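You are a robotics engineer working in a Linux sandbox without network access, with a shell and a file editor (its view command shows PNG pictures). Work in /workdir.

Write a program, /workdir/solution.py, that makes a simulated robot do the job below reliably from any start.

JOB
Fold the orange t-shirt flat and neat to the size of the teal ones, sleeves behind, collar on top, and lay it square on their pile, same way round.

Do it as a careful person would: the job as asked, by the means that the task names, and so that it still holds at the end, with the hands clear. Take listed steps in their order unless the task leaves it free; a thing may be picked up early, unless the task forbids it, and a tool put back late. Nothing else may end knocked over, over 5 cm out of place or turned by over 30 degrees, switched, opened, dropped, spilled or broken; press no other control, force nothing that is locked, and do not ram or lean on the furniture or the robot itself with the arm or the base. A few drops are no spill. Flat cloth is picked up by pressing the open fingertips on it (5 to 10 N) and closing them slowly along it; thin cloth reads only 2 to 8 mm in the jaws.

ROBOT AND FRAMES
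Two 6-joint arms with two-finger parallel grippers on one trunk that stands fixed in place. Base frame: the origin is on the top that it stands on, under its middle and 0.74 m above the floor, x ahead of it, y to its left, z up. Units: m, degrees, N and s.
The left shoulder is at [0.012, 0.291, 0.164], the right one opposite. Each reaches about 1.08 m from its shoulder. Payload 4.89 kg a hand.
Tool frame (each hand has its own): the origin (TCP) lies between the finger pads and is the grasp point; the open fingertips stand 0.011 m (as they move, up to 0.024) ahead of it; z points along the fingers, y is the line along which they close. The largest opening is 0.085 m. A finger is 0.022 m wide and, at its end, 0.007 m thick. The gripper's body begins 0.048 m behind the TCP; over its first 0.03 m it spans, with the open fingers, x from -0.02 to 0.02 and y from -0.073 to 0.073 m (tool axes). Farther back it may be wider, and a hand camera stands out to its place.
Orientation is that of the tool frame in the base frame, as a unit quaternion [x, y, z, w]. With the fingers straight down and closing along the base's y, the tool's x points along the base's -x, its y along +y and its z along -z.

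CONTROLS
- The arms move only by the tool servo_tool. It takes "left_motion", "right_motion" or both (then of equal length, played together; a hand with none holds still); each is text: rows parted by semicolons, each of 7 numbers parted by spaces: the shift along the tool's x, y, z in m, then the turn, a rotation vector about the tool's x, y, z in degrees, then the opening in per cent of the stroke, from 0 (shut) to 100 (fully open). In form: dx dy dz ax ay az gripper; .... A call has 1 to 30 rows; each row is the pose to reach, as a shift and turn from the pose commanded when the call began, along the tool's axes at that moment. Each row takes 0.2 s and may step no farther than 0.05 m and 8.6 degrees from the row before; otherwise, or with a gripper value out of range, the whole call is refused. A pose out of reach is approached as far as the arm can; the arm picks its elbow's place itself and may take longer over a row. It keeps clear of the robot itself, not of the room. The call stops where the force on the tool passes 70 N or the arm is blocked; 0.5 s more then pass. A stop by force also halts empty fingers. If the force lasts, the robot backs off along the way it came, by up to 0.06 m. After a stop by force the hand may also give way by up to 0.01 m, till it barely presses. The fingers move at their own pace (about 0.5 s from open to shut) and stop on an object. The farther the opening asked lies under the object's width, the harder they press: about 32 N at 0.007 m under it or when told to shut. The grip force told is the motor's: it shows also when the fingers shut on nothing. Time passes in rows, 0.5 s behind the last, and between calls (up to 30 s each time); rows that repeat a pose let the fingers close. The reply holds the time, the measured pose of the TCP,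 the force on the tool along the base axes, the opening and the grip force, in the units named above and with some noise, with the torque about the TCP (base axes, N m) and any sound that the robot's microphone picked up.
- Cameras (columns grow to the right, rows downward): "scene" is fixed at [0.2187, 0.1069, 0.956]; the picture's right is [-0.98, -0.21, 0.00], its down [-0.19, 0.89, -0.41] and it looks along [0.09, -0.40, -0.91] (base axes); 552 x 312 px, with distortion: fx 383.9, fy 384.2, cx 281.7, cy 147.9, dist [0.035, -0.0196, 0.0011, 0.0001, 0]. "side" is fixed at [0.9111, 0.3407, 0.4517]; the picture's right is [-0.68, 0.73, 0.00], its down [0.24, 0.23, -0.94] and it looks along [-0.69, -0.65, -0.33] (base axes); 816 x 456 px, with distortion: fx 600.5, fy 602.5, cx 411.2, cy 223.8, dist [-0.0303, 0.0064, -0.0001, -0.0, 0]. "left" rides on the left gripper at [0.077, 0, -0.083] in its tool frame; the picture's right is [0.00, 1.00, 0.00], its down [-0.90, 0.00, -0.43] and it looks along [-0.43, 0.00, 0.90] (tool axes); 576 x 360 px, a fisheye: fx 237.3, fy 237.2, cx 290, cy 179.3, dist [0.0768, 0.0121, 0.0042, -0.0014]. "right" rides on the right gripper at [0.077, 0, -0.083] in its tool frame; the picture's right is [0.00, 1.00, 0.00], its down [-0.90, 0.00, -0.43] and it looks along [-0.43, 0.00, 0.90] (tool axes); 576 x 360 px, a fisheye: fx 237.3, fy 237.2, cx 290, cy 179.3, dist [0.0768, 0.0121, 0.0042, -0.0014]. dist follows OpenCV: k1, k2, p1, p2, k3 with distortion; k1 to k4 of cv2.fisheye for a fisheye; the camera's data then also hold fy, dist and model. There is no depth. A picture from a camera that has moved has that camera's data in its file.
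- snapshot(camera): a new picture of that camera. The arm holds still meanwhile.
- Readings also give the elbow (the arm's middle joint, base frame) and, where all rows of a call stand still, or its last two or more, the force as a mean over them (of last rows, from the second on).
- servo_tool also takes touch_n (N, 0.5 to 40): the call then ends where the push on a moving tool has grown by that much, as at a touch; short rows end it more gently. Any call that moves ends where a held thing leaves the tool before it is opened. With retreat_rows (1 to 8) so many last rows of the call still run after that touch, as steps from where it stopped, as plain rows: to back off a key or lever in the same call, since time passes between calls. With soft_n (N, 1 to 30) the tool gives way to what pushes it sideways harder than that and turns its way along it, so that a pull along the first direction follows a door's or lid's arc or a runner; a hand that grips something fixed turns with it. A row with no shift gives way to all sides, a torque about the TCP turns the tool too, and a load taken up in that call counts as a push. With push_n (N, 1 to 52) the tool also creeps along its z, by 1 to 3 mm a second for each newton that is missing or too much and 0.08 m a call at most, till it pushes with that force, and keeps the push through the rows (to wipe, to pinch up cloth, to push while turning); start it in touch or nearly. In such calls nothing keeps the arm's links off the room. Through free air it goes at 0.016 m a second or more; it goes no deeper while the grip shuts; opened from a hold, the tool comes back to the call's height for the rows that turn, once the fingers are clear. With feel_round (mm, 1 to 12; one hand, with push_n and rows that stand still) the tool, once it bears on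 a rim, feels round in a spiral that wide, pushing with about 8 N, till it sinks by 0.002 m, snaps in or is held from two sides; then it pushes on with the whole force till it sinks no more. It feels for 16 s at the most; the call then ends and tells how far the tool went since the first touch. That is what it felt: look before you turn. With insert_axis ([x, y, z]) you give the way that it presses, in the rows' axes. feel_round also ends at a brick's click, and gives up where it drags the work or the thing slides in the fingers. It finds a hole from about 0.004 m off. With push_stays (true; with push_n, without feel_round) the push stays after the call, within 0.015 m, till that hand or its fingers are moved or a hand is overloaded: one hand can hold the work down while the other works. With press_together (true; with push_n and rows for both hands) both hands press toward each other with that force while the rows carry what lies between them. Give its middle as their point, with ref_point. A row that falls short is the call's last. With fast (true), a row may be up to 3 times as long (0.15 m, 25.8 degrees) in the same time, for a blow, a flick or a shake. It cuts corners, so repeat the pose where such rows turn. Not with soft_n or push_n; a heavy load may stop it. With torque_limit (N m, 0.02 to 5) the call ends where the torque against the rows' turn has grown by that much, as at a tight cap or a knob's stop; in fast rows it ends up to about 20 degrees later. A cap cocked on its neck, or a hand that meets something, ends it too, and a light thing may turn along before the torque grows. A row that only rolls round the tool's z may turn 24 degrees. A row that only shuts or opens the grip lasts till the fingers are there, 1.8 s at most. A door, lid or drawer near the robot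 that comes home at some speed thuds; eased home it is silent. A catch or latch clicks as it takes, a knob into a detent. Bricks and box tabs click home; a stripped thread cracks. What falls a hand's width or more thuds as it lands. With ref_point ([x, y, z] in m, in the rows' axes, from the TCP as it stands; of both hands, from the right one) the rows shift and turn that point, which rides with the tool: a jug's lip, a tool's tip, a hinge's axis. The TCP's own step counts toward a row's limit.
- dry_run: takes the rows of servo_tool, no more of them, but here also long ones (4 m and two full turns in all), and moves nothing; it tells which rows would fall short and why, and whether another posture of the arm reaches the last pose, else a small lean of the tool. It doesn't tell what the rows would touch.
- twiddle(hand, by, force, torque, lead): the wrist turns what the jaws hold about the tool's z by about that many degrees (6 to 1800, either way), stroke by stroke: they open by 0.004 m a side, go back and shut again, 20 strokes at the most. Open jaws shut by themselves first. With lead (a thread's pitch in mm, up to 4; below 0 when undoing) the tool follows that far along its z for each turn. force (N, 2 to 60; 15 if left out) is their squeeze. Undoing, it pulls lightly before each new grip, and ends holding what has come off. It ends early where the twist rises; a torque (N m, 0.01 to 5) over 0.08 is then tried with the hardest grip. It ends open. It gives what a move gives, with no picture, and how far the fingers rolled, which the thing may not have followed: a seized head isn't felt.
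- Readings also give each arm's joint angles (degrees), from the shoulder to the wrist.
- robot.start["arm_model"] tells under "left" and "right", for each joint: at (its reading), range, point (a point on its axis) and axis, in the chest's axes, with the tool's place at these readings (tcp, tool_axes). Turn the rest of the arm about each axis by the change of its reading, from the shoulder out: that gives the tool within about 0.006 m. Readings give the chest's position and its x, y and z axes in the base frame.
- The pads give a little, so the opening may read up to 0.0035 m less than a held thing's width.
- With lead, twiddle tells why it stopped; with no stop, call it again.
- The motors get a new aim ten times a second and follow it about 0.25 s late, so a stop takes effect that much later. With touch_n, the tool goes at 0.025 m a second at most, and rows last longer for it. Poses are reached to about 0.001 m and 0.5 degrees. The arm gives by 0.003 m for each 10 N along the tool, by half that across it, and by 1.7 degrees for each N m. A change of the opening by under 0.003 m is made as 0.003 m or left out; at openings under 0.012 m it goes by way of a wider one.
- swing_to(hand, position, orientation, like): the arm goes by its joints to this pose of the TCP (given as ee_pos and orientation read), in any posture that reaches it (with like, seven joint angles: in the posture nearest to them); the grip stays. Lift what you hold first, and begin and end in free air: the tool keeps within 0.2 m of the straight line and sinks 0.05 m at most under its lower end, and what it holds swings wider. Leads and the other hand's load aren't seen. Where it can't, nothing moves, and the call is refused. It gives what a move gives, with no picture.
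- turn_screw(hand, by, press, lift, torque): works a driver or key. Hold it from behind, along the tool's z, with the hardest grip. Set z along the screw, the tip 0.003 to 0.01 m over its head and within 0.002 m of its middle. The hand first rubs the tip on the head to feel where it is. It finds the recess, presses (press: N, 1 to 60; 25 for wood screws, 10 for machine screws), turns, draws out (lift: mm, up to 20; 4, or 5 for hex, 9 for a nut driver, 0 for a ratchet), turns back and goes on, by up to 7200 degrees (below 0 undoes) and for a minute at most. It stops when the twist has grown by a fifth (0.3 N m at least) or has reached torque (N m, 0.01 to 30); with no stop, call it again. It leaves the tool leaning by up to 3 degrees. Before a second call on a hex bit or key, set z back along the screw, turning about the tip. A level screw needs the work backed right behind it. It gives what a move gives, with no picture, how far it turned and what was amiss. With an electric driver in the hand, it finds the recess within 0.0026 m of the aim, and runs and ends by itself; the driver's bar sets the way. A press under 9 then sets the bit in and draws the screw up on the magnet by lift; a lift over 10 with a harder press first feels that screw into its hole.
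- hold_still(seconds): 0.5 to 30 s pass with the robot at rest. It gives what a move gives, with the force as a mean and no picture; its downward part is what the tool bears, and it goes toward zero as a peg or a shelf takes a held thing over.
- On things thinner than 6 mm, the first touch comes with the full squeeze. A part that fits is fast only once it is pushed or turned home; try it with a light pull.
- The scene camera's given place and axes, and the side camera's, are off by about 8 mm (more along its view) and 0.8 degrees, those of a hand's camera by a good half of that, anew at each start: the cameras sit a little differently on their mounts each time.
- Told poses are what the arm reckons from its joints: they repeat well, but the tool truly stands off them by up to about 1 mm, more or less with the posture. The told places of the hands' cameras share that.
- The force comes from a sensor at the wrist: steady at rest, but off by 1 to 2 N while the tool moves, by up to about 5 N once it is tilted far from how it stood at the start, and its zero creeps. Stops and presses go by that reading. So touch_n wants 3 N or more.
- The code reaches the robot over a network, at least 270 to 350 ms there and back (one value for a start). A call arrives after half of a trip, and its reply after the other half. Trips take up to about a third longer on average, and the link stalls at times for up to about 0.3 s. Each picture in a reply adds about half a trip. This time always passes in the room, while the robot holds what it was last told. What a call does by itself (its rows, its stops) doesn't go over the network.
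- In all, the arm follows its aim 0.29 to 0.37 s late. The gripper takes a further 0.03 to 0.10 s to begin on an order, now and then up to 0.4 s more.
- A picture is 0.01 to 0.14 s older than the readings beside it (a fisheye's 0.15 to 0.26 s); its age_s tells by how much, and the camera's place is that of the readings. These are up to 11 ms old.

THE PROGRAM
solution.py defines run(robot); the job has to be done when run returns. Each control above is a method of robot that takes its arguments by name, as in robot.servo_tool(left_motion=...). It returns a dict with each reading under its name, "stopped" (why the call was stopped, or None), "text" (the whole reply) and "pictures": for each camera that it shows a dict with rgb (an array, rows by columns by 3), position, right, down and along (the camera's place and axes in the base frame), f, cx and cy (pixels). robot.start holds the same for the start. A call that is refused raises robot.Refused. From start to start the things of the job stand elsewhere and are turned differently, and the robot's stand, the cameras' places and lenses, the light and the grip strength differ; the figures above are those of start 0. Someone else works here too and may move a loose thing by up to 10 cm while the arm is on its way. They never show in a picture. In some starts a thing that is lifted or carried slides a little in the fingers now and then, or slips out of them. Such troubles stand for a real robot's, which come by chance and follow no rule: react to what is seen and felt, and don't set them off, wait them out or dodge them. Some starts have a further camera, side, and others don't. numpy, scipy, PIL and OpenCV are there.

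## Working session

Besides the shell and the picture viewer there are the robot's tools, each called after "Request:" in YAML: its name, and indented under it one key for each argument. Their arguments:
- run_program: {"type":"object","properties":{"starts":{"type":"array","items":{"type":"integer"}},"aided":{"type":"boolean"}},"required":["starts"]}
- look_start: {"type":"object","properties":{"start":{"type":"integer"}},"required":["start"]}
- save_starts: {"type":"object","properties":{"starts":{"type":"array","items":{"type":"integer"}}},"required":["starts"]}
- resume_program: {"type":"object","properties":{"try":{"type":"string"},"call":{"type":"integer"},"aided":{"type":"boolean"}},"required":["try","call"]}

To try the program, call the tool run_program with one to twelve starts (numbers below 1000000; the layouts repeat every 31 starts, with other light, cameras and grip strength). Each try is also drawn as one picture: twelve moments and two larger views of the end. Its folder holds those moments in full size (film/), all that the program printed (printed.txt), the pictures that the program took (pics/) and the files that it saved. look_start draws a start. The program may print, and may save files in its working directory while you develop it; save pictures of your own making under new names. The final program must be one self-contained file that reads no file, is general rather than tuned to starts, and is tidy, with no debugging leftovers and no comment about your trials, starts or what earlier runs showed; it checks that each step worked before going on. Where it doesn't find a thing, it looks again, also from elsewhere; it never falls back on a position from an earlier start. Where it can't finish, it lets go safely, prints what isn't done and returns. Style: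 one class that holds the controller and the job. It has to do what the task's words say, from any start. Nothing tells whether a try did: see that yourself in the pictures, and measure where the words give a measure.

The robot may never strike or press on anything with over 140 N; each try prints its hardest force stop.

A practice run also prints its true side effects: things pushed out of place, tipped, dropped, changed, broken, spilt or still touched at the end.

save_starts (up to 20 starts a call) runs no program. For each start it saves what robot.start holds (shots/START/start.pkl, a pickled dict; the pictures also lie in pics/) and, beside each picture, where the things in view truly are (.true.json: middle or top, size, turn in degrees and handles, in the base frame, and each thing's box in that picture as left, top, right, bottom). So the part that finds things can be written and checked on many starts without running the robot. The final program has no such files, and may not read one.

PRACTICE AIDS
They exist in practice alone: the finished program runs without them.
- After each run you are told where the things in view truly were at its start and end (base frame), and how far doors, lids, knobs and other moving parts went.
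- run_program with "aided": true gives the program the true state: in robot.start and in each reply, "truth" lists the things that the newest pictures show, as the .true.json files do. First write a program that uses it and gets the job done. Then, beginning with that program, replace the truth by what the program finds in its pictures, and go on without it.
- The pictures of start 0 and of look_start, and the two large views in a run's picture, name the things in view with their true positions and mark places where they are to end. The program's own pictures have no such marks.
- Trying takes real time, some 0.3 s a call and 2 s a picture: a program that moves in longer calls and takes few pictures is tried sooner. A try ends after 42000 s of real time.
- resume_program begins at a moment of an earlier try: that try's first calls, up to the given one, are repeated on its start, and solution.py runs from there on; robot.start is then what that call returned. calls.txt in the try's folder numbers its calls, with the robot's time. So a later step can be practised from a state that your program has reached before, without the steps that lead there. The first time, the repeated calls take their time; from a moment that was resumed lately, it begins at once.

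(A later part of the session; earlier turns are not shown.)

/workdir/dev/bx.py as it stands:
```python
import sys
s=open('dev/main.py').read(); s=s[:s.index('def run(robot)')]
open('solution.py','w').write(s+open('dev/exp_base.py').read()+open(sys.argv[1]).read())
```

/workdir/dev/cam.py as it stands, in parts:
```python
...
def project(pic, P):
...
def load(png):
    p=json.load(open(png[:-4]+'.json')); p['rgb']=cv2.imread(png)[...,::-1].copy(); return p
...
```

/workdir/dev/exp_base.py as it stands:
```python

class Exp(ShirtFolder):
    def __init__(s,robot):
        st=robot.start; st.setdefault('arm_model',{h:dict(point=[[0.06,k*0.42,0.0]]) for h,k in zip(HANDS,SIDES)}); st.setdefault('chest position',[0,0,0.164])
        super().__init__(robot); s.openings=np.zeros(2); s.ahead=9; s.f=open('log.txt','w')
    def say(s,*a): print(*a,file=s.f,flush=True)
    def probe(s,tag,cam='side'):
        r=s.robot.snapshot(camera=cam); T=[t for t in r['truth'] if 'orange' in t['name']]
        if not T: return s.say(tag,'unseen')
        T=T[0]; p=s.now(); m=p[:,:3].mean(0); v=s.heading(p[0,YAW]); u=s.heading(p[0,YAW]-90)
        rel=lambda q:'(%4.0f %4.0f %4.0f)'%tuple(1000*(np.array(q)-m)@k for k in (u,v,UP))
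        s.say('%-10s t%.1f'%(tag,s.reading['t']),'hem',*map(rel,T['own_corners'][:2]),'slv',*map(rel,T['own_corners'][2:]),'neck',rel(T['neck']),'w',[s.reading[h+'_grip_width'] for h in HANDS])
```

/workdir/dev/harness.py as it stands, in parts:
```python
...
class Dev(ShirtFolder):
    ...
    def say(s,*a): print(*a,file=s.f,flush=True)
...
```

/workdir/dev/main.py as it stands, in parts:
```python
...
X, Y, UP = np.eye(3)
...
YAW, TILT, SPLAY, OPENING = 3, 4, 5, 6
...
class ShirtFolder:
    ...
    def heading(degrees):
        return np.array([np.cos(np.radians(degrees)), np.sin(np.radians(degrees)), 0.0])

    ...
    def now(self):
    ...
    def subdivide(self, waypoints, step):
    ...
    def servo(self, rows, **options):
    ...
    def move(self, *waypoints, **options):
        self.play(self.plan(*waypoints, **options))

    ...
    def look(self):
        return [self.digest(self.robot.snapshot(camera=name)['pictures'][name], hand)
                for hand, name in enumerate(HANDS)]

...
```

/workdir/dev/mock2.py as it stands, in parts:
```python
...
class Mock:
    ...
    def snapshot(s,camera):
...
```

View /workdir/dev/b.png

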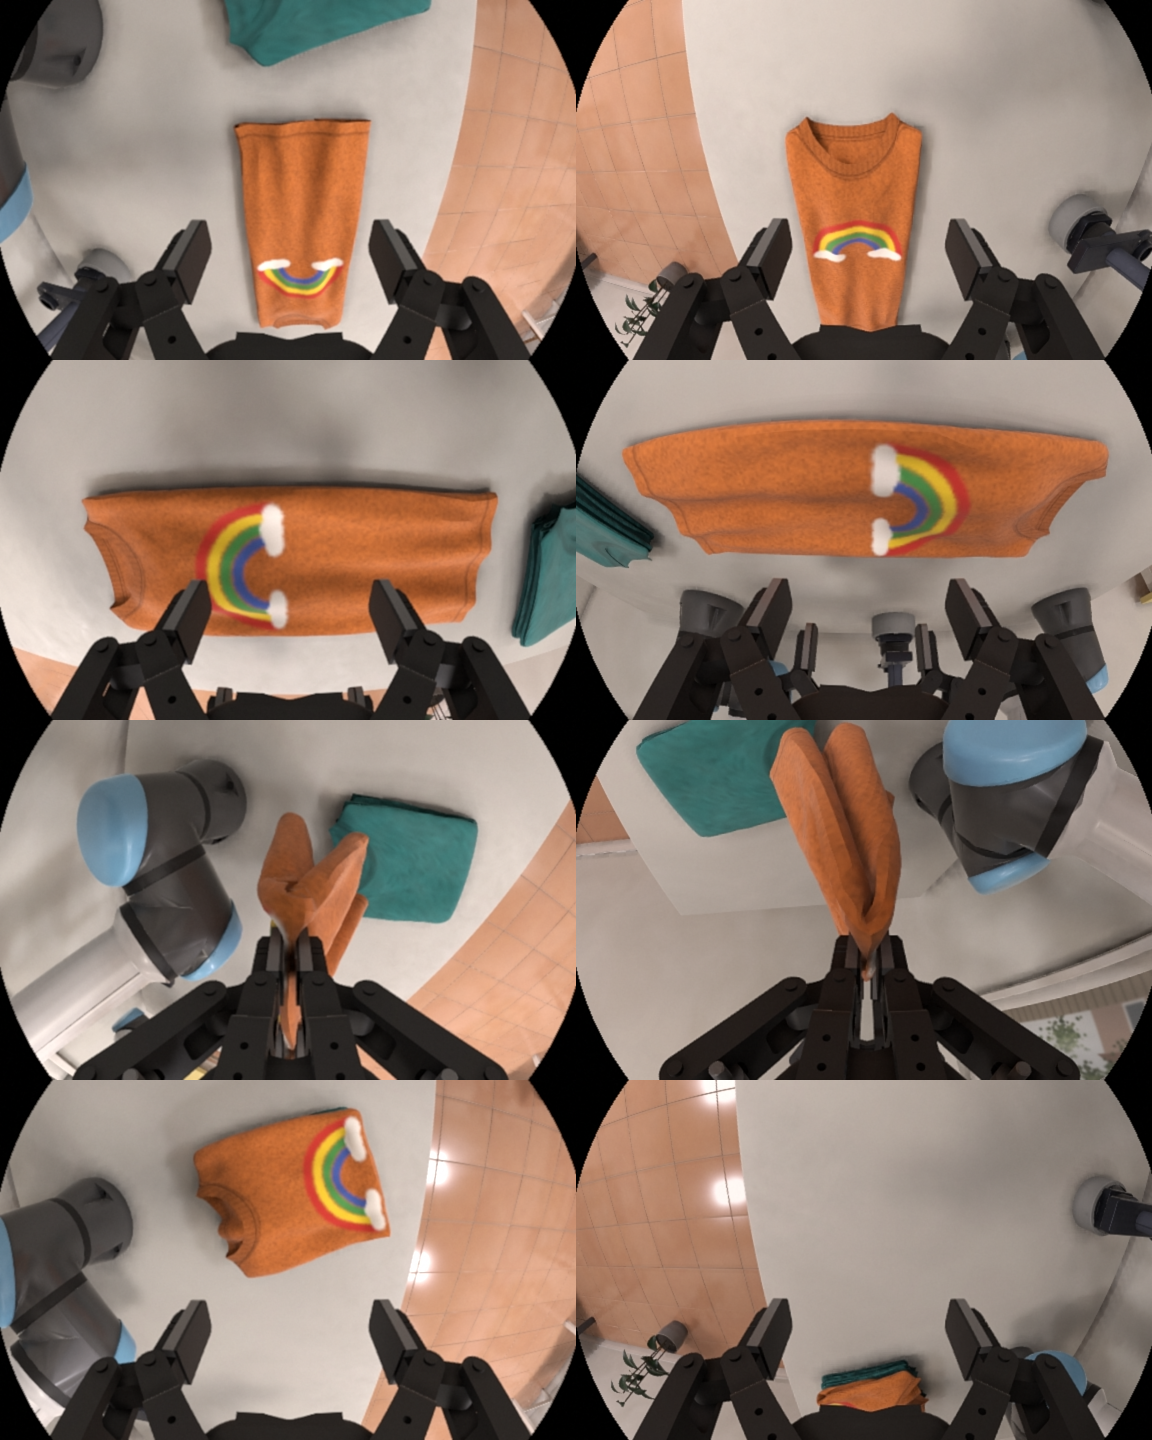

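```bash
cd /workdir && cat dev/strip.py | head -20; cat > dev/hov.py <<'E'
import sys,re,glob,cv2,numpy as np
# left hand's view of the strip from just above the middle pinch
ims=[]
for d in [d for a in sys.argv[1:] for d in sorted(glob.glob('runs/'+a))]:
    P=sorted(glob.glob(d+'/pics/*_left.png')); k=-4 if glob.glob(d+'/log.txt') else -3
    im=cv2.imread(P[k])[100:300,50:530]; im=np.uint8(np.clip(im*(215/np.percentile(im[80:120,330:400,2],70)),0,255)); n=int(d.split('start')[1])
    cv2.putText(im,'%s L%d'%(d[5:],n%31),(5,15),0,0.5,(0,255,255),1); ims.append(im)
while len(ims)%3: ims.append(ims[0]*0)
cv2.imwrite('dev/b.png',np.vstack([np.hstack(ims[i:i+3]) for i in range(0,len(ims),3)]))
E
python3 dev/hov.py '031_*' '025_*'; grep -E "^  t|^SHIRT|^TRUE" runs/031_start134341/log.txt | sed -n 5,32p | cut -c1-235
```

```text
import sys,re,ast; sys.path.insert(0,'dev')
from cam import *
# strip before the last pinch, seen from the two views after fold 2
ims=[]
for n in sys.argv[3:]:
    d=f'runs/{sys.argv[1]}_start{n}'; L=open(d+'/log.txt').read().split('\n'); st=sys.argv[2]
    i=[k for k,l in enumerate(L) if l.startswith('SHIRT') and st in l[:30]]
    if not i: continue
    S=ast.literal_eval(re.search(r'\{.*\}',L[i[0]])[0]); k=sum(l.startswith('LOOK') for l in L[:i[0]]) or {'strip':7,'side':5}[st]
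    F=sorted(glob.glob(d+'/pics/*_left.png')+glob.glob(d+'/pics/*_right.png'))[2*k:2*k+2]
    a=np.radians(S['angle']); u=np.array([np.cos(a),np.sin(a),0]); v=np.cross([0,0,1],u); v*=np.sign(v[0])
    A,B=np.meshgrid(np.arange(0.02,-0.48,-0.0012),np.arange(-0.135,0.125,0.0012),indexing='ij'); P=np.array([S['x'],S['y'],0.008])+A[...,None]*u+B[...,None]*v
    out=None
    for f in F:
        p=load(f); U,V=project(p,P); im=cv2.remap(p['rgb'],U.astype(np.float32),V.astype(np.float32),cv2.INTER_CUBIC); dist=np.linalg.norm(P-p['position'],axis=-1)
        if out is None: out,best=im,dist
        else: out[dist<best]=im[dist<best]
    out=np.uint8(np.clip(out*(200/np.percentile(out[...,0],80)),0,255))
    for b in (-0.092,0.092): out[::4,int((b+0.135)/0.0012)]=(0,0,255)
    cv2.putText(out,n,(5,20),0,0.7,(255,255,0),2); ims.append(out)
  t13.7 view_pile [[0.396, 0.424, 0.26, 90.0, -0.0, 0.162], [0.421, 0.029, 0.26, -90.0, 0.324, -0.162]] w [0.0853, 0.0853] F [[0.8, 0.7, 0.8], [-0.2, -0.4, -0.1]] G [0.1, 0.0]
  t17.4 pinch [[0.38, 0.255, 0.109, 92.107, 0.08, -0.083], [0.394, -0.129, 0.108, -88.055, -0.165, 0.159]] w [0.0853, 0.0853] F [[0.3, 0.7, 0.9], [0.0, 0.3, 0.4]] G [0.0, 0.0]
SHIRT open {'x': 0.305, 'y': -0.176, 'angle': 272.024, 'scale': 1.002, 'plus_hem': 1.0, 'plus_top': 1.0, 'minus_hem': 1.0, 'minus_top': 1.0, 'length': 0.448, 'z': 0.004} neck [ 0.304 -0.162]
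TRUE {'name': 'orange t-shirt', 'centre': [0.296, 0.041, 0.002], 'corners': [[0.123, 0.267, 0.002], [0.048, -0.082, 0.003], [0.552, -0.066, 0.003], [0.455, 0.278, 0.002]], 'top_z': 0.009, 'own_corners': [[0.455, 0.278, 0.002], [0.123, 
  t21.0 pinch [[0.381, 0.255, 0.029, 92.107, 0.0, 0.0], [0.395, -0.131, 0.028, -87.893, -0.245, 0.077]] w [0.0388, 0.0379] F [[0.2, 0.6, 0.7], [0.1, -0.1, 0.2]] G [0.1, 0.0]
  t25.2 pinch [[0.382, 0.255, 0.026, 92.269, -0.245, -0.076], [0.396, -0.131, 0.026, -87.894, -0.248, 0.239]] w [0.0041, 0.0036] F [[-1.0, 1.0, 9.4], [-0.9, 0.9, 7.4]] G [19.8, 22.1]
  t26.7 pinch [[0.382, 0.255, 0.027, 92.269, -0.162, 0.003], [0.395, -0.131, 0.027, -87.893, -0.165, 0.159]] w [0.0041, 0.0036] F [[0.9, 0.2, 1.5], [0.0, 0.3, 1.0]] G [19.5, 21.4]
  t31.9 tuck [[0.485, 0.255, 0.029, 89.823, 27.326, 0.043], [0.486, -0.131, 0.028, -90.131, 26.991, -0.198]] w [0.0041, 0.0036] F [[-0.6, -0.1, 1.9], [-0.3, -0.2, -0.1]] G [20.1, 21.3]
  t33.9 release [[0.505, 0.254, 0.092, 89.844, 27.247, -0.046], [0.505, -0.131, 0.091, -90.063, 26.894, -0.265]] w [0.0192, 0.0183] F [[0.0, 0.4, -0.4], [0.6, -0.6, -0.9]] G [0.1, 0.1]
  t35.9 look_along [[0.37, 0.254, 0.199, 89.919, -0.162, -0.162], [0.37, -0.132, 0.2, -90.081, 0.243, 0.081]] w [0.0853, 0.0853] F [[0.6, 0.6, 0.3], [-0.1, -0.5, -0.4]] G [0.0, 0.1]
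SHIRT plus side folded {'x': 0.399, 'y': -0.174, 'angle': -90.161, 'scale': 1.002, 'plus_hem': 0.091, 'plus_top': 0.09, 'minus_hem': 1.0, 'minus_top': 1.0, 'length': 0.448, 'z': 0.006} neck [ 0.399 -0.16 ]
TRUE {'name': 'orange t-shirt', 'centre': [0.366, 0.043, 0.004], 'corners': [[0.233, 0.274, 0.002], [0.145, -0.073, 0.002], [0.487, -0.147, 0.012], [0.489, 0.271, 0.012]], 'top_z': 0.019, 'own_corners': [[0.423, 0.275, 0.002], [0.233, 
  t38.8 pinch [[0.307, 0.253, 0.11, 89.919, 0.0, -0.162], [0.306, -0.132, 0.109, -90.162, 0.081, 0.081]] w [0.0853, 0.0853] F [[0.7, 0.5, 1.1], [-0.4, -0.1, 0.0]] G [0.1, 0.0]
SHIRT plus side folded {'x': 0.398, 'y': -0.174, 'angle': -90.2, 'scale': 1.002, 'plus_hem': 0.092, 'plus_top': 0.091, 'minus_hem': 1.0, 'minus_top': 1.0, 'length': 0.448, 'z': 0.006} neck [ 0.399 -0.16 ]
TRUE {'name': 'orange t-shirt', 'centre': [0.366, 0.043, 0.004], 'corners': [[0.233, 0.274, 0.002], [0.145, -0.073, 0.002], [0.487, -0.147, 0.012], [0.489, 0.271, 0.012]], 'top_z': 0.019, 'own_corners': [[0.423, 0.275, 0.002], [0.233, 
  t41.5 pinch [[0.308, 0.254, 0.029, 89.919, 0.081, 0.243], [0.306, -0.133, 0.029, -90.162, -0.162, 0.0]] w [0.0379, 0.0379] F [[0.4, 0.4, 0.6], [0.3, -0.1, 0.2]] G [0.1, 0.0]
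  t44.7 pinch [[0.309, 0.254, 0.026, 89.919, -0.0, 0.162], [0.307, -0.133, 0.026, -90.162, -0.081, 0.081]] w [0.0032, 0.0036] F [[1.0, 0.8, 8.0], [0.1, -1.6, 9.7]] G [28.1, 21.1]
  t46.3 pinch [[0.308, 0.254, 0.027, 89.919, 0.081, 0.081], [0.306, -0.133, 0.027, -90.162, 0.0, 0.162]] w [0.0032, 0.0036] F [[0.7, 0.5, 1.0], [0.1, 0.8, 1.1]] G [27.5, 21.5]
  t54.0 tuck [[0.31, 0.254, 0.032, 89.764, -30.309, -19.54], [0.309, -0.133, 0.031, -90.055, -20.19, -0.155]] w [0.0032, 0.0036] F [[1.6, -1.3, 1.0], [0.1, 1.4, 0.7]] G [27.4, 21.1]
  t56.4 release [[0.292, 0.254, 0.094, 89.909, -30.013, -19.832], [0.289, -0.133, 0.094, -90.04, -20.11, -0.24]] w [0.0183, 0.0188] F [[1.4, 0.2, -0.1], [-0.2, 0.1, 0.0]] G [0.1, 0.0]
  t59.2 look_along [[0.37, 0.254, 0.201, 90.0, -0.243, 0.081], [0.37, -0.133, 0.2, -90.0, 0.162, 0.0]] w [0.0848, 0.0853] F [[0.3, 0.6, 0.6], [-0.2, -0.2, -0.6]] G [0.0, 0.1]
SHIRT strip {'x': 0.414, 'y': -0.172, 'angle': -87.198, 'scale': 1.002, 'plus_hem': 0.076, 'plus_top': 0.06, 'minus_hem': 0.083, 'minus_top': 0.11, 'length': 0.448, 'z': 0.008} neck [ 0.413 -0.158]
TRUE {'name': 'orange t-shirt', 'centre': [0.388, 0.047, 0.008], 'corners': [[0.305, 0.271, 0.005], [0.307, -0.145, 0.014], [0.471, -0.144, 0.008], [0.47, 0.277, 0.008]], 'top_z': 0.028, 'own_corners': [[0.401, 0.277, 0.002], [0.374, 0
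  t62.3 view_pile [[0.396, 0.426, 0.26, 90.0, 0.243, 0.081], [0.42, 0.031, 0.26, -90.0, 0.081, -0.243]] w [0.0848, 0.0853] F [[0.6, 0.0, 0.6], [0.1, 0.0, -0.3]] G [0.1, 0.1]
  t67.4 lay_on_pile [[0.346, 0.163, 0.206, 179.994, -0.229, -2.979], [0.432, -0.037, 0.206, 0.163, -0.28, 29.545]] w [0.0848, 0.0853] F [[0.4, 1.2, 0.3], [0.6, -0.5, -0.7]] G [0.2, 0.0]
  t69.2 pinch [[0.345, 0.064, 0.116, 179.882, -0.111, -3.093], [0.432, 0.063, 0.116, 0.251, 0.051, 30.269]] w [0.0848, 0.0853] F [[0.4, 0.7, 0.6], [0.0, -0.5, -0.5]] G [0.0, 0.1]
SHIRT strip {'x': 0.401, 'y': -0.161, 'angle': -87.339, 'scale': 1.002, 'plus_hem': 0.089, 'plus_top': 0.073, 'minus_hem': 0.074, 'minus_top': 0.096, 'length': 0.448, 'z': 0.008} neck [ 0.401 -0.147]
TRUE {'name': 'orange t-shirt', 'centre': [0.388, 0.047, 0.008], 'corners': [[0.305, 0.271, 0.005], [0.307, -0.145, 0.014], [0.471, -0.144, 0.008], [0.47, 0.277, 0.008]], 'top_z': 0.028, 'own_corners': [[0.401, 0.277, 0.002], [0.374, 0
```

View /workdir/dev/b.png

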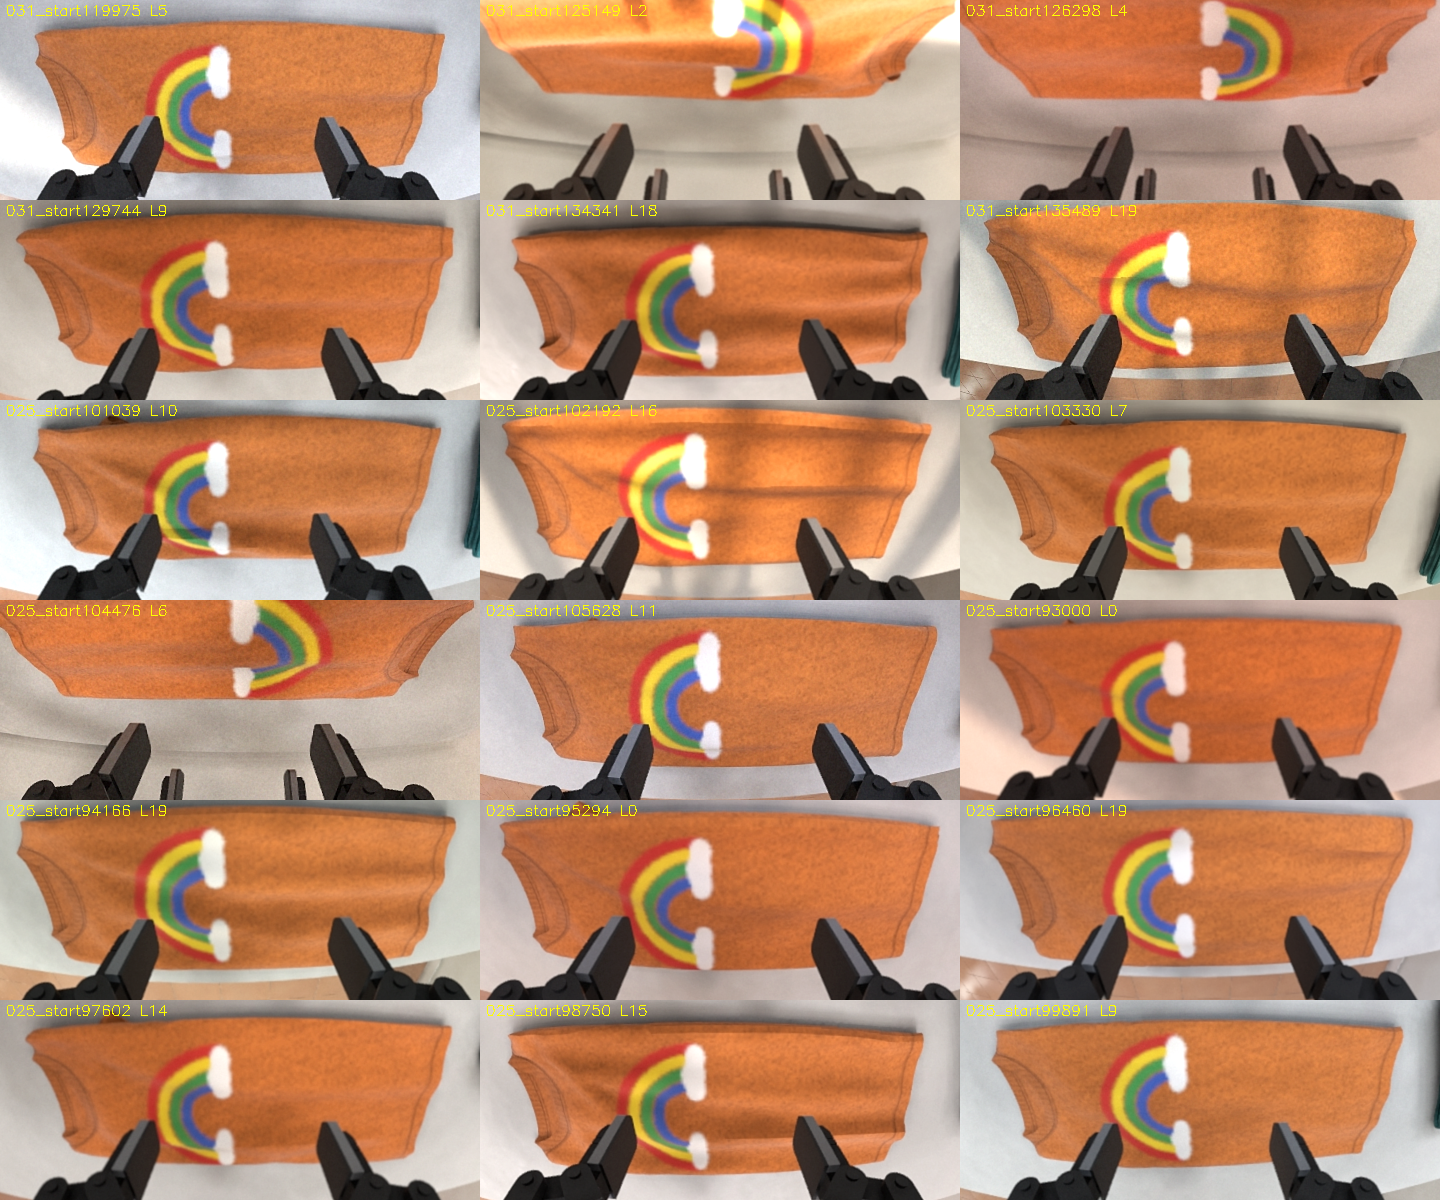

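```bash
cd /workdir && grep -il "pat\b\|pat(\|press\|smooth\|iron" dev/*.py; for f in dev/x1.py dev/x2.py dev/x3.py; do echo "## $f"; cut -c1-220 $f | head -24; done; grep -h "^RESULT" runs/025_*/log.txt runs/031_*/log.txt | cut -c1-200; grep -h "^LAST" runs/031_start129744/log.txt; cat runs/031_start129744/calls.txt | tail -12
```

```text
dev/lib.py
dev/lib2.py
dev/lib3.py
dev/main.py
dev/main_v13.py
dev/main_v16.py
dev/main_v18.py
dev/main_v24.py
dev/main_v26.py
## dev/x1.py
def run(robot):
    s=Exp(robot); s.pile=dict(y=1); s.GRIP=0.038; s.GRIP_SPLAY=(-1,31); p=s.now(); m=p[:,:3].mean(0); yaw=p[0,YAW]
    s.probe('pinched')
    for z in (0.1,0.17,0.22,0.26,0.31):
        s.move(s.across(m,z,yaw),step=0.03,paired=True); s.probe('z%.2f'%z)
    for k in range(3): robot.hold_still(seconds=2); s.probe('wait')
    m=np.array([0.4,0.0,0]); s.move(*[s.across(m,0.31,y) for y in np.linspace(yaw,148,4)],paired=True); s.probe('turned')
    base=s.across(m,0.31,148)
    for d,sp in ((6,0),(12,0),(12,0.004),(20,0.004),(0,0.003),(0,0)):
        q=s.across(m,0.31,148,spread=sp); q[:,SPLAY]+=d; s.move(q,q,q,paired=True); s.probe('d%d s%.0f'%(d,1000*sp))
    for d in (10,-10):
        q=base.copy(); q[:,YAW]+=SIDES*d; s.move(q,q,q,paired=True); s.probe('yaw%d'%d)
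## dev/x2.py
def run(robot):
    s=Exp(robot); held=s.now(); far=X; width=0.181; leaning=held.copy(); leaning[:,TILT]=(-45,-20)
    def probe(tag):
        r=robot.snapshot(camera='side'); T=[t for t in r['truth'] if 'orange' in t['name']][0]; o=held[1,:3]*[1,1,0]
        f=lambda q:'(%4.0f %4.0f %4.0f)'%tuple(1000*(np.array(q)-o))
        s.say(tag,'hand',f(s.now()[1,:3]),'hem',*map(f,T['own_corners'][:2]),'slv',*map(f,T['own_corners'][2:]))
    top=(width-0.018)*UP
    W=[s.shifted(held,0.01*far+0.04*UP),s.shifted((held+leaning)/2,0.05*far+0.11*UP),s.shifted(leaning,0.11*far+top-0.012*UP),s.shifted(leaning,width*far+top),s.shifted(leaning,(width-0.015)*far+top)]
    W+=[s.shifted(leaning,0.09*far+np.outer((0.05,0.088),UP)),s.shifted(leaning,0.018*far+0.008*UP),s.shifted(leaning,0.003*far+0.004*UP)]
    rows=s.plan(*W,step=0.03); probe('start')
    for k in range(0,len(rows),3): s.play(rows[k:k+3]); probe(k)
## dev/x3.py
def run(robot):
    OPEN,FORCE,STEPS=65,9,10
    s=Exp(robot); s.openings=np.array([100.,100.]); s.pile=dict(y=1); here=s.now(); here[:,SPLAY]=(-3,30)
    aim=s.shifted(here,0,OPEN); aim[:,2]=0.036
    w=lambda t:s.say(t,[s.reading[h+'_grip_width'] for h in HANDS],np.round(s.now()[:,:3],3).tolist(),[s.reading[h+'_ft_force'] for h in HANDS])
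    s.move(s.shifted(aim,0.04*UP),s.shifted(aim,0.01*UP),aim,end_level=True)
    s.servo(np.array([s.shifted(s.now(),0,k) for k in [OPEN]*3+list(np.linspace(OPEN,0,STEPS))]),push_n=FORCE); w('pinch')
    middle,yaw=s.now()[:,:3].mean(axis=0),s.now()[0,YAW]
    for z,g in ((0.05,0),(0.1,0),(0.2,0.5),(0.306,1)): s.move(s.across(middle,z,yaw,gather=g),step=0.03,paired=True); w(z)
    s.robot.snapshot(camera='right')
RESULT 10 top 0.083 cor [[-0.111, -0.08], [-0.104, 0.083], [0.091, -0.091], [0.099, 0.087]] neck [0.098, -0.003] own [[0.064, 0.014], [0.058, -0.007], [0.032, 0.058], [0.032, -0.053]]
RESULT 16 top 0.077 cor [[-0.117, -0.087], [-0.102, 0.089], [0.088, -0.101], [0.092, 0.084]] neck [0.098, -0.005] own [[0.067, 0.023], [0.07, -0.036], [0.034, 0.043], [0.034, 0.001]]
RESULT 7 top 0.082 cor [[-0.102, -0.083], [-0.101, 0.088], [0.09, -0.096], [0.096, 0.091]] neck [0.098, 0.003] own [[0.051, 0.002], [0.051, -0.018], [0.046, 0.039], [0.024, -0.004]]
RESULT 6 top 0.089 cor [[-0.12, -0.072], [-0.11, 0.084], [0.085, -0.095], [0.094, 0.083]] neck [0.094, -0.005] own [[0.061, 0.028], [0.066, -0.02], [0.018, 0.047], [0.03, -0.042]]
RESULT 11 top 0.086 cor [[-0.118, -0.08], [-0.101, 0.079], [0.09, -0.096], [0.093, 0.081]] neck [0.095, -0.009] own [[0.07, 0.063], [0.058, -0.005], [0.038, 0.05], [0.026, -0.035]]
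RESULT 0 top 0.079 cor [[-0.118, -0.073], [-0.112, 0.079], [0.091, -0.088], [0.096, 0.09]] neck [0.097, -0.0] own [[0.087, 0.029], [0.057, -0.028], [0.037, 0.056], [0.03, -0.021]]
RESULT 19 top 0.085 cor [[-0.121, -0.073], [-0.102, 0.092], [0.085, -0.102], [0.093, 0.079]] neck [0.08, -0.012] own [[0.029, 0.02], [0.062, -0.036], [0.042, 0.041], [0.034, 0.004]]
RESULT 0 top 0.079 cor [[-0.114, -0.076], [-0.113, 0.081], [0.087, -0.091], [0.088, 0.097]] neck [0.09, -0.002] own [[0.068, 0.013], [0.067, -0.022], [0.041, 0.052], [0.057, -0.044]]
RESULT 19 top 0.084 cor [[-0.116, -0.082], [-0.103, 0.092], [0.078, 0.094], [0.086, -0.094]] neck [0.089, -0.002] own [[0.027, 0.06], [0.061, -0.026], [0.035, 0.045], [0.021, -0.001]]
RESULT 14 top 0.081 cor [[-0.116, -0.079], [-0.108, 0.084], [0.084, -0.089], [0.094, 0.088]] neck [0.093, 0.008] own [[0.088, 0.024], [0.06, -0.021], [0.029, 0.05], [0.032, -0.058]]
RESULT 15 top 0.08 cor [[-0.118, -0.074], [-0.106, 0.083], [0.087, -0.097], [0.09, 0.097]] neck [0.095, 0.002] own [[0.081, 0.041], [0.057, -0.03], [0.041, 0.05], [0.026, -0.028]]
RESULT 9 top 0.073 cor [[-0.118, -0.079], [-0.112, 0.084], [0.093, -0.089], [0.095, 0.093]] neck [0.1, 0.004] own [[0.083, 0.023], [0.075, -0.02], [0.038, 0.058], [0.024, -0.035]]
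RESULT 5 top 0.082 cor [[-0.116, -0.08], [-0.107, 0.076], [0.089, -0.093], [0.089, 0.095]] neck [0.097, -0.005] own [[0.07, 0.015], [0.068, -0.025], [0.034, 0.049], [0.049, -0.044]]
RESULT 2 top 0.085 cor [[-0.106, -0.083], [-0.106, 0.086], [0.089, 0.096], [0.09, -0.085]] neck [0.09, 0.004] own [[0.077, 0.035], [0.078, -0.017], [0.014, 0.029], [0.036, -0.022]]
RESULT 4 top 0.082 cor [[-0.11, 0.076], [-0.108, -0.082], [0.091, -0.087], [0.091, 0.084]] neck [0.099, -0.012] own [[0.073, 0.047], [0.081, -0.013], [0.029, 0.053], [0.029, -0.038]]
RESULT 9 top 0.081 cor [[-0.112, -0.084], [-0.112, 0.082], [0.088, -0.091], [0.094, 0.086]] neck [0.095, 0.0] own [[0.064, 0.019], [0.078, -0.028], [0.037, 0.045], [0.027, 0.003]]
RESULT 18 top 0.084 cor [[-0.108, 0.08], [-0.105, -0.075], [0.092, 0.089], [0.093, -0.09]] neck [0.097, 0.003] own [[0.074, 0.015], [0.054, -0.015], [0.042, 0.041], [0.011, -0.036]]
RESULT 19 top 0.081 cor [[-0.12, -0.086], [-0.111, 0.097], [0.074, 0.107], [0.087, -0.091]] neck [0.089, 0.012] own [[0.044, 0.027], [0.058, -0.04], [0.043, 0.033], [0.039, -0.015]]
LAST {'name': 'orange t-shirt', 'centre': [0.344, 0.277, 0.057], 'corners': [[0.212, 0.321, 0.062], [0.278, 0.157, 0.061], [0.465, 0.245, 0.061], [0.397, 0.396, 0.05]], 'top_z': 0.081, 'own_corners': [[0.278, 0.23, 0.059], [0.246, 0.268, 0.049], [0.313, 0.218, 0.074], [0.306, 0.26, 0.047]], 'lies_open': 0.27, 'neck': [0.242, 0.235, 0.043]}
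42 97.7 s servo_tool
43 98.2 s snapshot
44 98.7 s snapshot
45 102.4 s servo_tool
46 104.6 s servo_tool
47 106.0 s servo_tool
48 108.8 s servo_tool
49 109.1 s snapshot
50 109.6 s snapshot
51 110.2 s snapshot
52 110.8 s snapshot
53 111.3 s snapshot
```

View /workdir/runs/031_start134341/film.png

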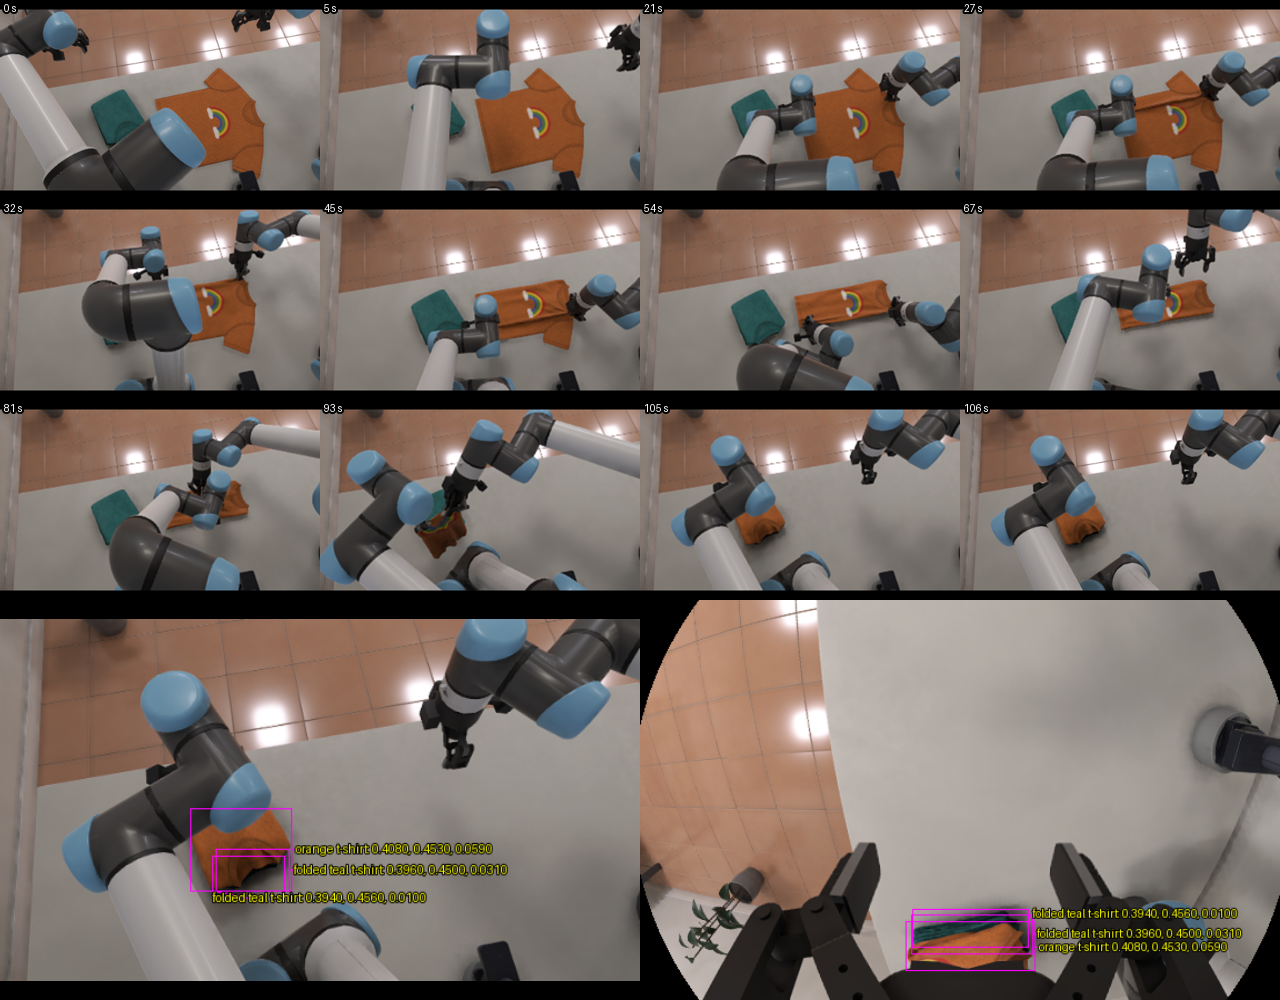

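```bash
cd /workdir && tail -9 runs/031_start134341/calls.txt; cat dev/sidef.py | cut -c1-250; cat > dev/x6.py <<'E'
def run(robot):
    s=Exp(robot); s.openings=np.array([100.,100.]); c=np.array([0.396,0.45,0]); u=s.heading(199); v=s.heading(289); home=s.now()
    def probe(tag):
        r=robot.snapshot(camera='side'); T=[t for t in r['truth'] if 'orange' in t['name']]
        if not T: T=[t for t in robot.snapshot(camera='left')['truth'] if 'orange' in t['name']]
        T=T[0]; f=lambda q:'(%4.0f %4.0f %3.0f)'%tuple(1000*(np.array(q)-c)@k for k in (u,v,UP))
        s.say(tag,'top',T['top_z'],'c',f(T['centre']),'cor',*map(f,T['corners']),'own',*map(f,T['own_corners']),'neck',f(T['neck']))
    def at(a,b,z,op,yaw=109):
        p=home.copy(); p[0,:3]=c+a*u+b*v+z*UP; p[0,YAW]=yaw; p[0,OPENING]=op; return p
    probe('start')
    for a,b,op,yaw in ((-0.085,0.055,30,109),(-0.085,0,30,109),(-0.085,-0.055,30,109),(0,0.06,100,109),(0,0,100,109),(0,-0.06,100,109),(0.07,0.06,30,109),(0.07,0,30,109),(0.07,-0.06,30,109)):
        s.move(at(a,b,0.13,op,yaw),at(a,b,0.10,op,yaw))
        s.servo(s.subdivide([at(a,b,0.06,op,yaw)],0.005),touch_n=6); s.say('  pat',a,b,np.round(s.now()[0,2],3),s.reading['left_ft_force'],s.reading['stopped'])
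        s.move(at(a,b,0.13,op,yaw)); probe('after')
    s.move(home); probe('end'); s.look()
E
python3 dev/bx.py dev/x6.py
```

```text
48 97.4 s servo_tool
49 99.5 s servo_tool
50 100.9 s servo_tool
51 103.6 s servo_tool
52 104.1 s snapshot
53 104.6 s snapshot
54 105.2 s snapshot
55 105.7 s snapshot
56 106.1 s snapshot
import sys,re; sys.path.insert(0,'dev')
from cam import *
ims=[]
for n in sys.argv[2:]:
    d=f'runs/{sys.argv[1]}_start{n}'; m=re.search(r'PILE (\S+) (\S+) (\S+) (\S+)',open(d+'/log.txt').read()); F=sorted(glob.glob(d+'/pics/*_side.png'))
    if not m or len(F)<2: continue
    c=np.array([float(m[1]),float(m[2]),0.045]); p=load(F[1]); u,v=project(p,c); r=int(0.17*p['f']/np.linalg.norm(c-p['position']))
    im=cv2.resize(cv2.getRectSubPix(p['rgb'],(2*r,int(1.25*r)),(float(u),float(v))),(400,250),interpolation=cv2.INTER_CUBIC); cv2.putText(im,n,(5,20),0,0.7,(255,255,0),2); ims.append(im)
while len(ims)%3: ims.append(ims[0]*0)
cv2.imwrite('dev/a.png',np.vstack([np.hstack(ims[i:i+3]) for i in range(0,len(ims),3)])[...,::-1])
```

Request:
resume_program:
  try: "031_start134341"
  call: 51
  aided: true

```text
start 134341: the program ran to its end; ended at 163 s after 41 calls; force stops 0; side effects: none; picture: runs/032_start134341/film.png
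truly, at the start (base frame, m): orange t-shirt middle [0.296, 0.041, 0.002], its own corners (two of the hem, then the upper outer ends) [[0.455, 0.278, 0.002], [0.123, 0.267, 0.002], [0.048, -0.082, 0.003], [0.552, -0.066, 0.003]], the middle of its top edge [0.303, -0.162, 0.002], 100% lying open; folded teal t-shirt middle [0.396, 0.45, 0.031], turned 109.0 degrees; folded teal t-shirt middle [0.394, 0.456, 0.01], turned 107.0 degrees
truly, at the end (base frame, m): orange t-shirt middle [0.407, 0.452, 0.055], its own corners (two of the hem, then the upper outer ends) [[0.323, 0.408, 0.05], [0.335, 0.45, 0.053], [0.367, 0.394, 0.059], [0.374, 0.48, 0.059]], the middle of its top edge [0.299, 0.41, 0.043], 28% lying open; folded teal t-shirt middle [0.396, 0.45, 0.031], turned 109.0 degrees; folded teal t-shirt middle [0.394, 0.456, 0.01], turned 107.0 degrees
```

```bash
cd /workdir && cut -c1-250 runs/032_start134341/log.txt; python3 - <<'E'
import sys; sys.path.insert(0,'dev')
from cam import *
d='runs/032_start134341'; F=sorted(glob.glob(d+'/pics/*_side.png')); c=np.array([0.396,0.45,0.045]); ims=[]
for f in (F[1] if len(F)>11 else F[0],F[-1]):
    p=load(f); u,v=project(p,c); r=int(0.17*p['f']/np.linalg.norm(c-p['position']))
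    ims.append(cv2.resize(cv2.getRectSubPix(p['rgb'],(2*r,int(1.25*r)),(float(u),float(v))),(576,360),interpolation=cv2.INTER_CUBIC))
a=load('runs/031_start134341/pics/069_left.png')['rgb']; b=load(sorted(glob.glob(d+'/pics/*_left.png'))[-1])['rgb']
z=lambda i:cv2.resize(i[10:210,140:460],(576,360),interpolation=cv2.INTER_CUBIC)
cv2.imwrite('dev/b.png',np.vstack([np.hstack(ims),np.hstack([z(a),z(b)])])[...,::-1])
E
```

```text
start top 0.084 c ( -12    1  59) cor (  93  -90  50) (  92   89  51) (-108   80  68) (-105  -75  64) own (  74   15  56) (  54  -15  68) (  42   41  63) (  11  -36  62) neck (  97    3  50)
  pat -0.085 0.055 0.075 [-1.0, -0.1, 4.2] stopped in row 8 (left hand): the force on the tool changed by as much as was asked; the commanded pose now lies on the row's line, as far along as the tool got
after top 0.084 c ( -12    1  58) cor (  92  -90  49) (  91   89  50) (-108   82  47) (-105  -75  65) own (  74   15  56) (  53  -15  68) (  42   42  63) (  11  -36  62) neck (  98    4  50)
  pat -0.085 0 0.072 [-0.5, -0.3, 3.6] stopped in row 8 (left hand): the force on the tool changed by as much as was asked; the commanded pose now lies on the row's line, as far along as the tool got
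after top 0.083 c ( -13    1  58) cor (  91  -90  49) (  91   88  50) (-108   82  46) (-107  -74  64) own (  74   15  55) (  53  -15  68) (  42   41  63) (  10  -36  62) neck (  96    3  49)
  pat -0.085 -0.055 0.074 [-0.5, 0.5, 3.7] stopped in row 8 (left hand): the force on the tool changed by as much as was asked; the commanded pose now lies on the row's line, as far along as the tool got
after top 0.083 c ( -13    1  57) cor (  91  -90  50) (  91   88  50) (-108   82  46) (-109  -74  55) own (  74   15  55) (  53  -15  68) (  42   41  63) (  10  -36  62) neck (  96    3  49)
  pat 0 0.06 0.061 [-0.5, 0.6, 6.8] None
after top 0.08 c ( -13    1  57) cor (  92  -90  49) (  91   91  51) (-108   82  46) (-108  -73  56) own (  78   15  56) (  54  -15  67) (  43   41  58) (  10  -36  61) neck (  98    3  49)
  pat 0 0 0.063 [-0.8, 0.3, 4.6] stopped in row 8 (left hand): the force on the tool changed by as much as was asked; the commanded pose now lies on the row's line, as far along as the tool got
after top 0.075 c ( -12    2  55) cor (  93  -91  50) (  91   95  50) (-108   82  46) (-108  -73  56) own (  80   17  53) (  56  -19  55) (  44   43  59) (  11  -36  60) neck (  99    5  43)
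  pat 0 -0.06 0.061 [-0.1, 0.9, 5.8] None
after top 0.074 c ( -12    2  55) cor (  91  -98  43) (  90   95  51) (-108   82  47) (-106  -75  56) own (  81   17  52) (  57  -20  54) (  44   43  59) (  10  -36  59) neck ( 101    5  43)
  pat 0.07 0.06 0.074 [-0.9, 0.5, 4.2] stopped in row 8 (left hand): the force on the tool changed by as much as was asked; the commanded pose now lies on the row's line, as far along as the tool got
after top 0.074 c ( -12    2  55) cor (  91  -98  43) (  90   97  48) (-108   82  47) (-106  -75  56) own (  82   16  52) (  57  -20  54) (  45   44  58) (  10  -36  59) neck ( 103    6  43)
  pat 0.07 0 0.074 [-0.3, 0.5, 4.1] stopped in row 8 (left hand): the force on the tool changed by as much as was asked; the commanded pose now lies on the row's line, as far along as the tool got
after top 0.074 c ( -11    2  55) cor (  92  -98  43) (  91   97  49) (-108   82  47) (-105  -74  57) own (  83   16  50) (  58  -20  52) (  46   44  59) (  11  -36  60) neck ( 105    6  43)
  pat 0.07 -0.06 0.074 [0.4, 0.1, 3.1] stopped in row 8 (left hand): the force on the tool changed by as much as was asked; the commanded pose now lies on the row's line, as far along as the tool got
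after top 0.074 c ( -11    2  55) cor (  92  -98  43) (  91   97  49) (-108   82  48) (-105  -74  57) own (  83   16  50) (  58  -20  53) (  46   44  59) (  11  -36  59) neck ( 105    6  43)
end top 0.074 c ( -11    2  55) cor (  92  -98  43) (  91   97  49) (-108   82  48) (-105  -74  57) own (  83   16  50) (  58  -20  53) (  46   44  59) (  11  -36  59) neck ( 105    6  43)
```

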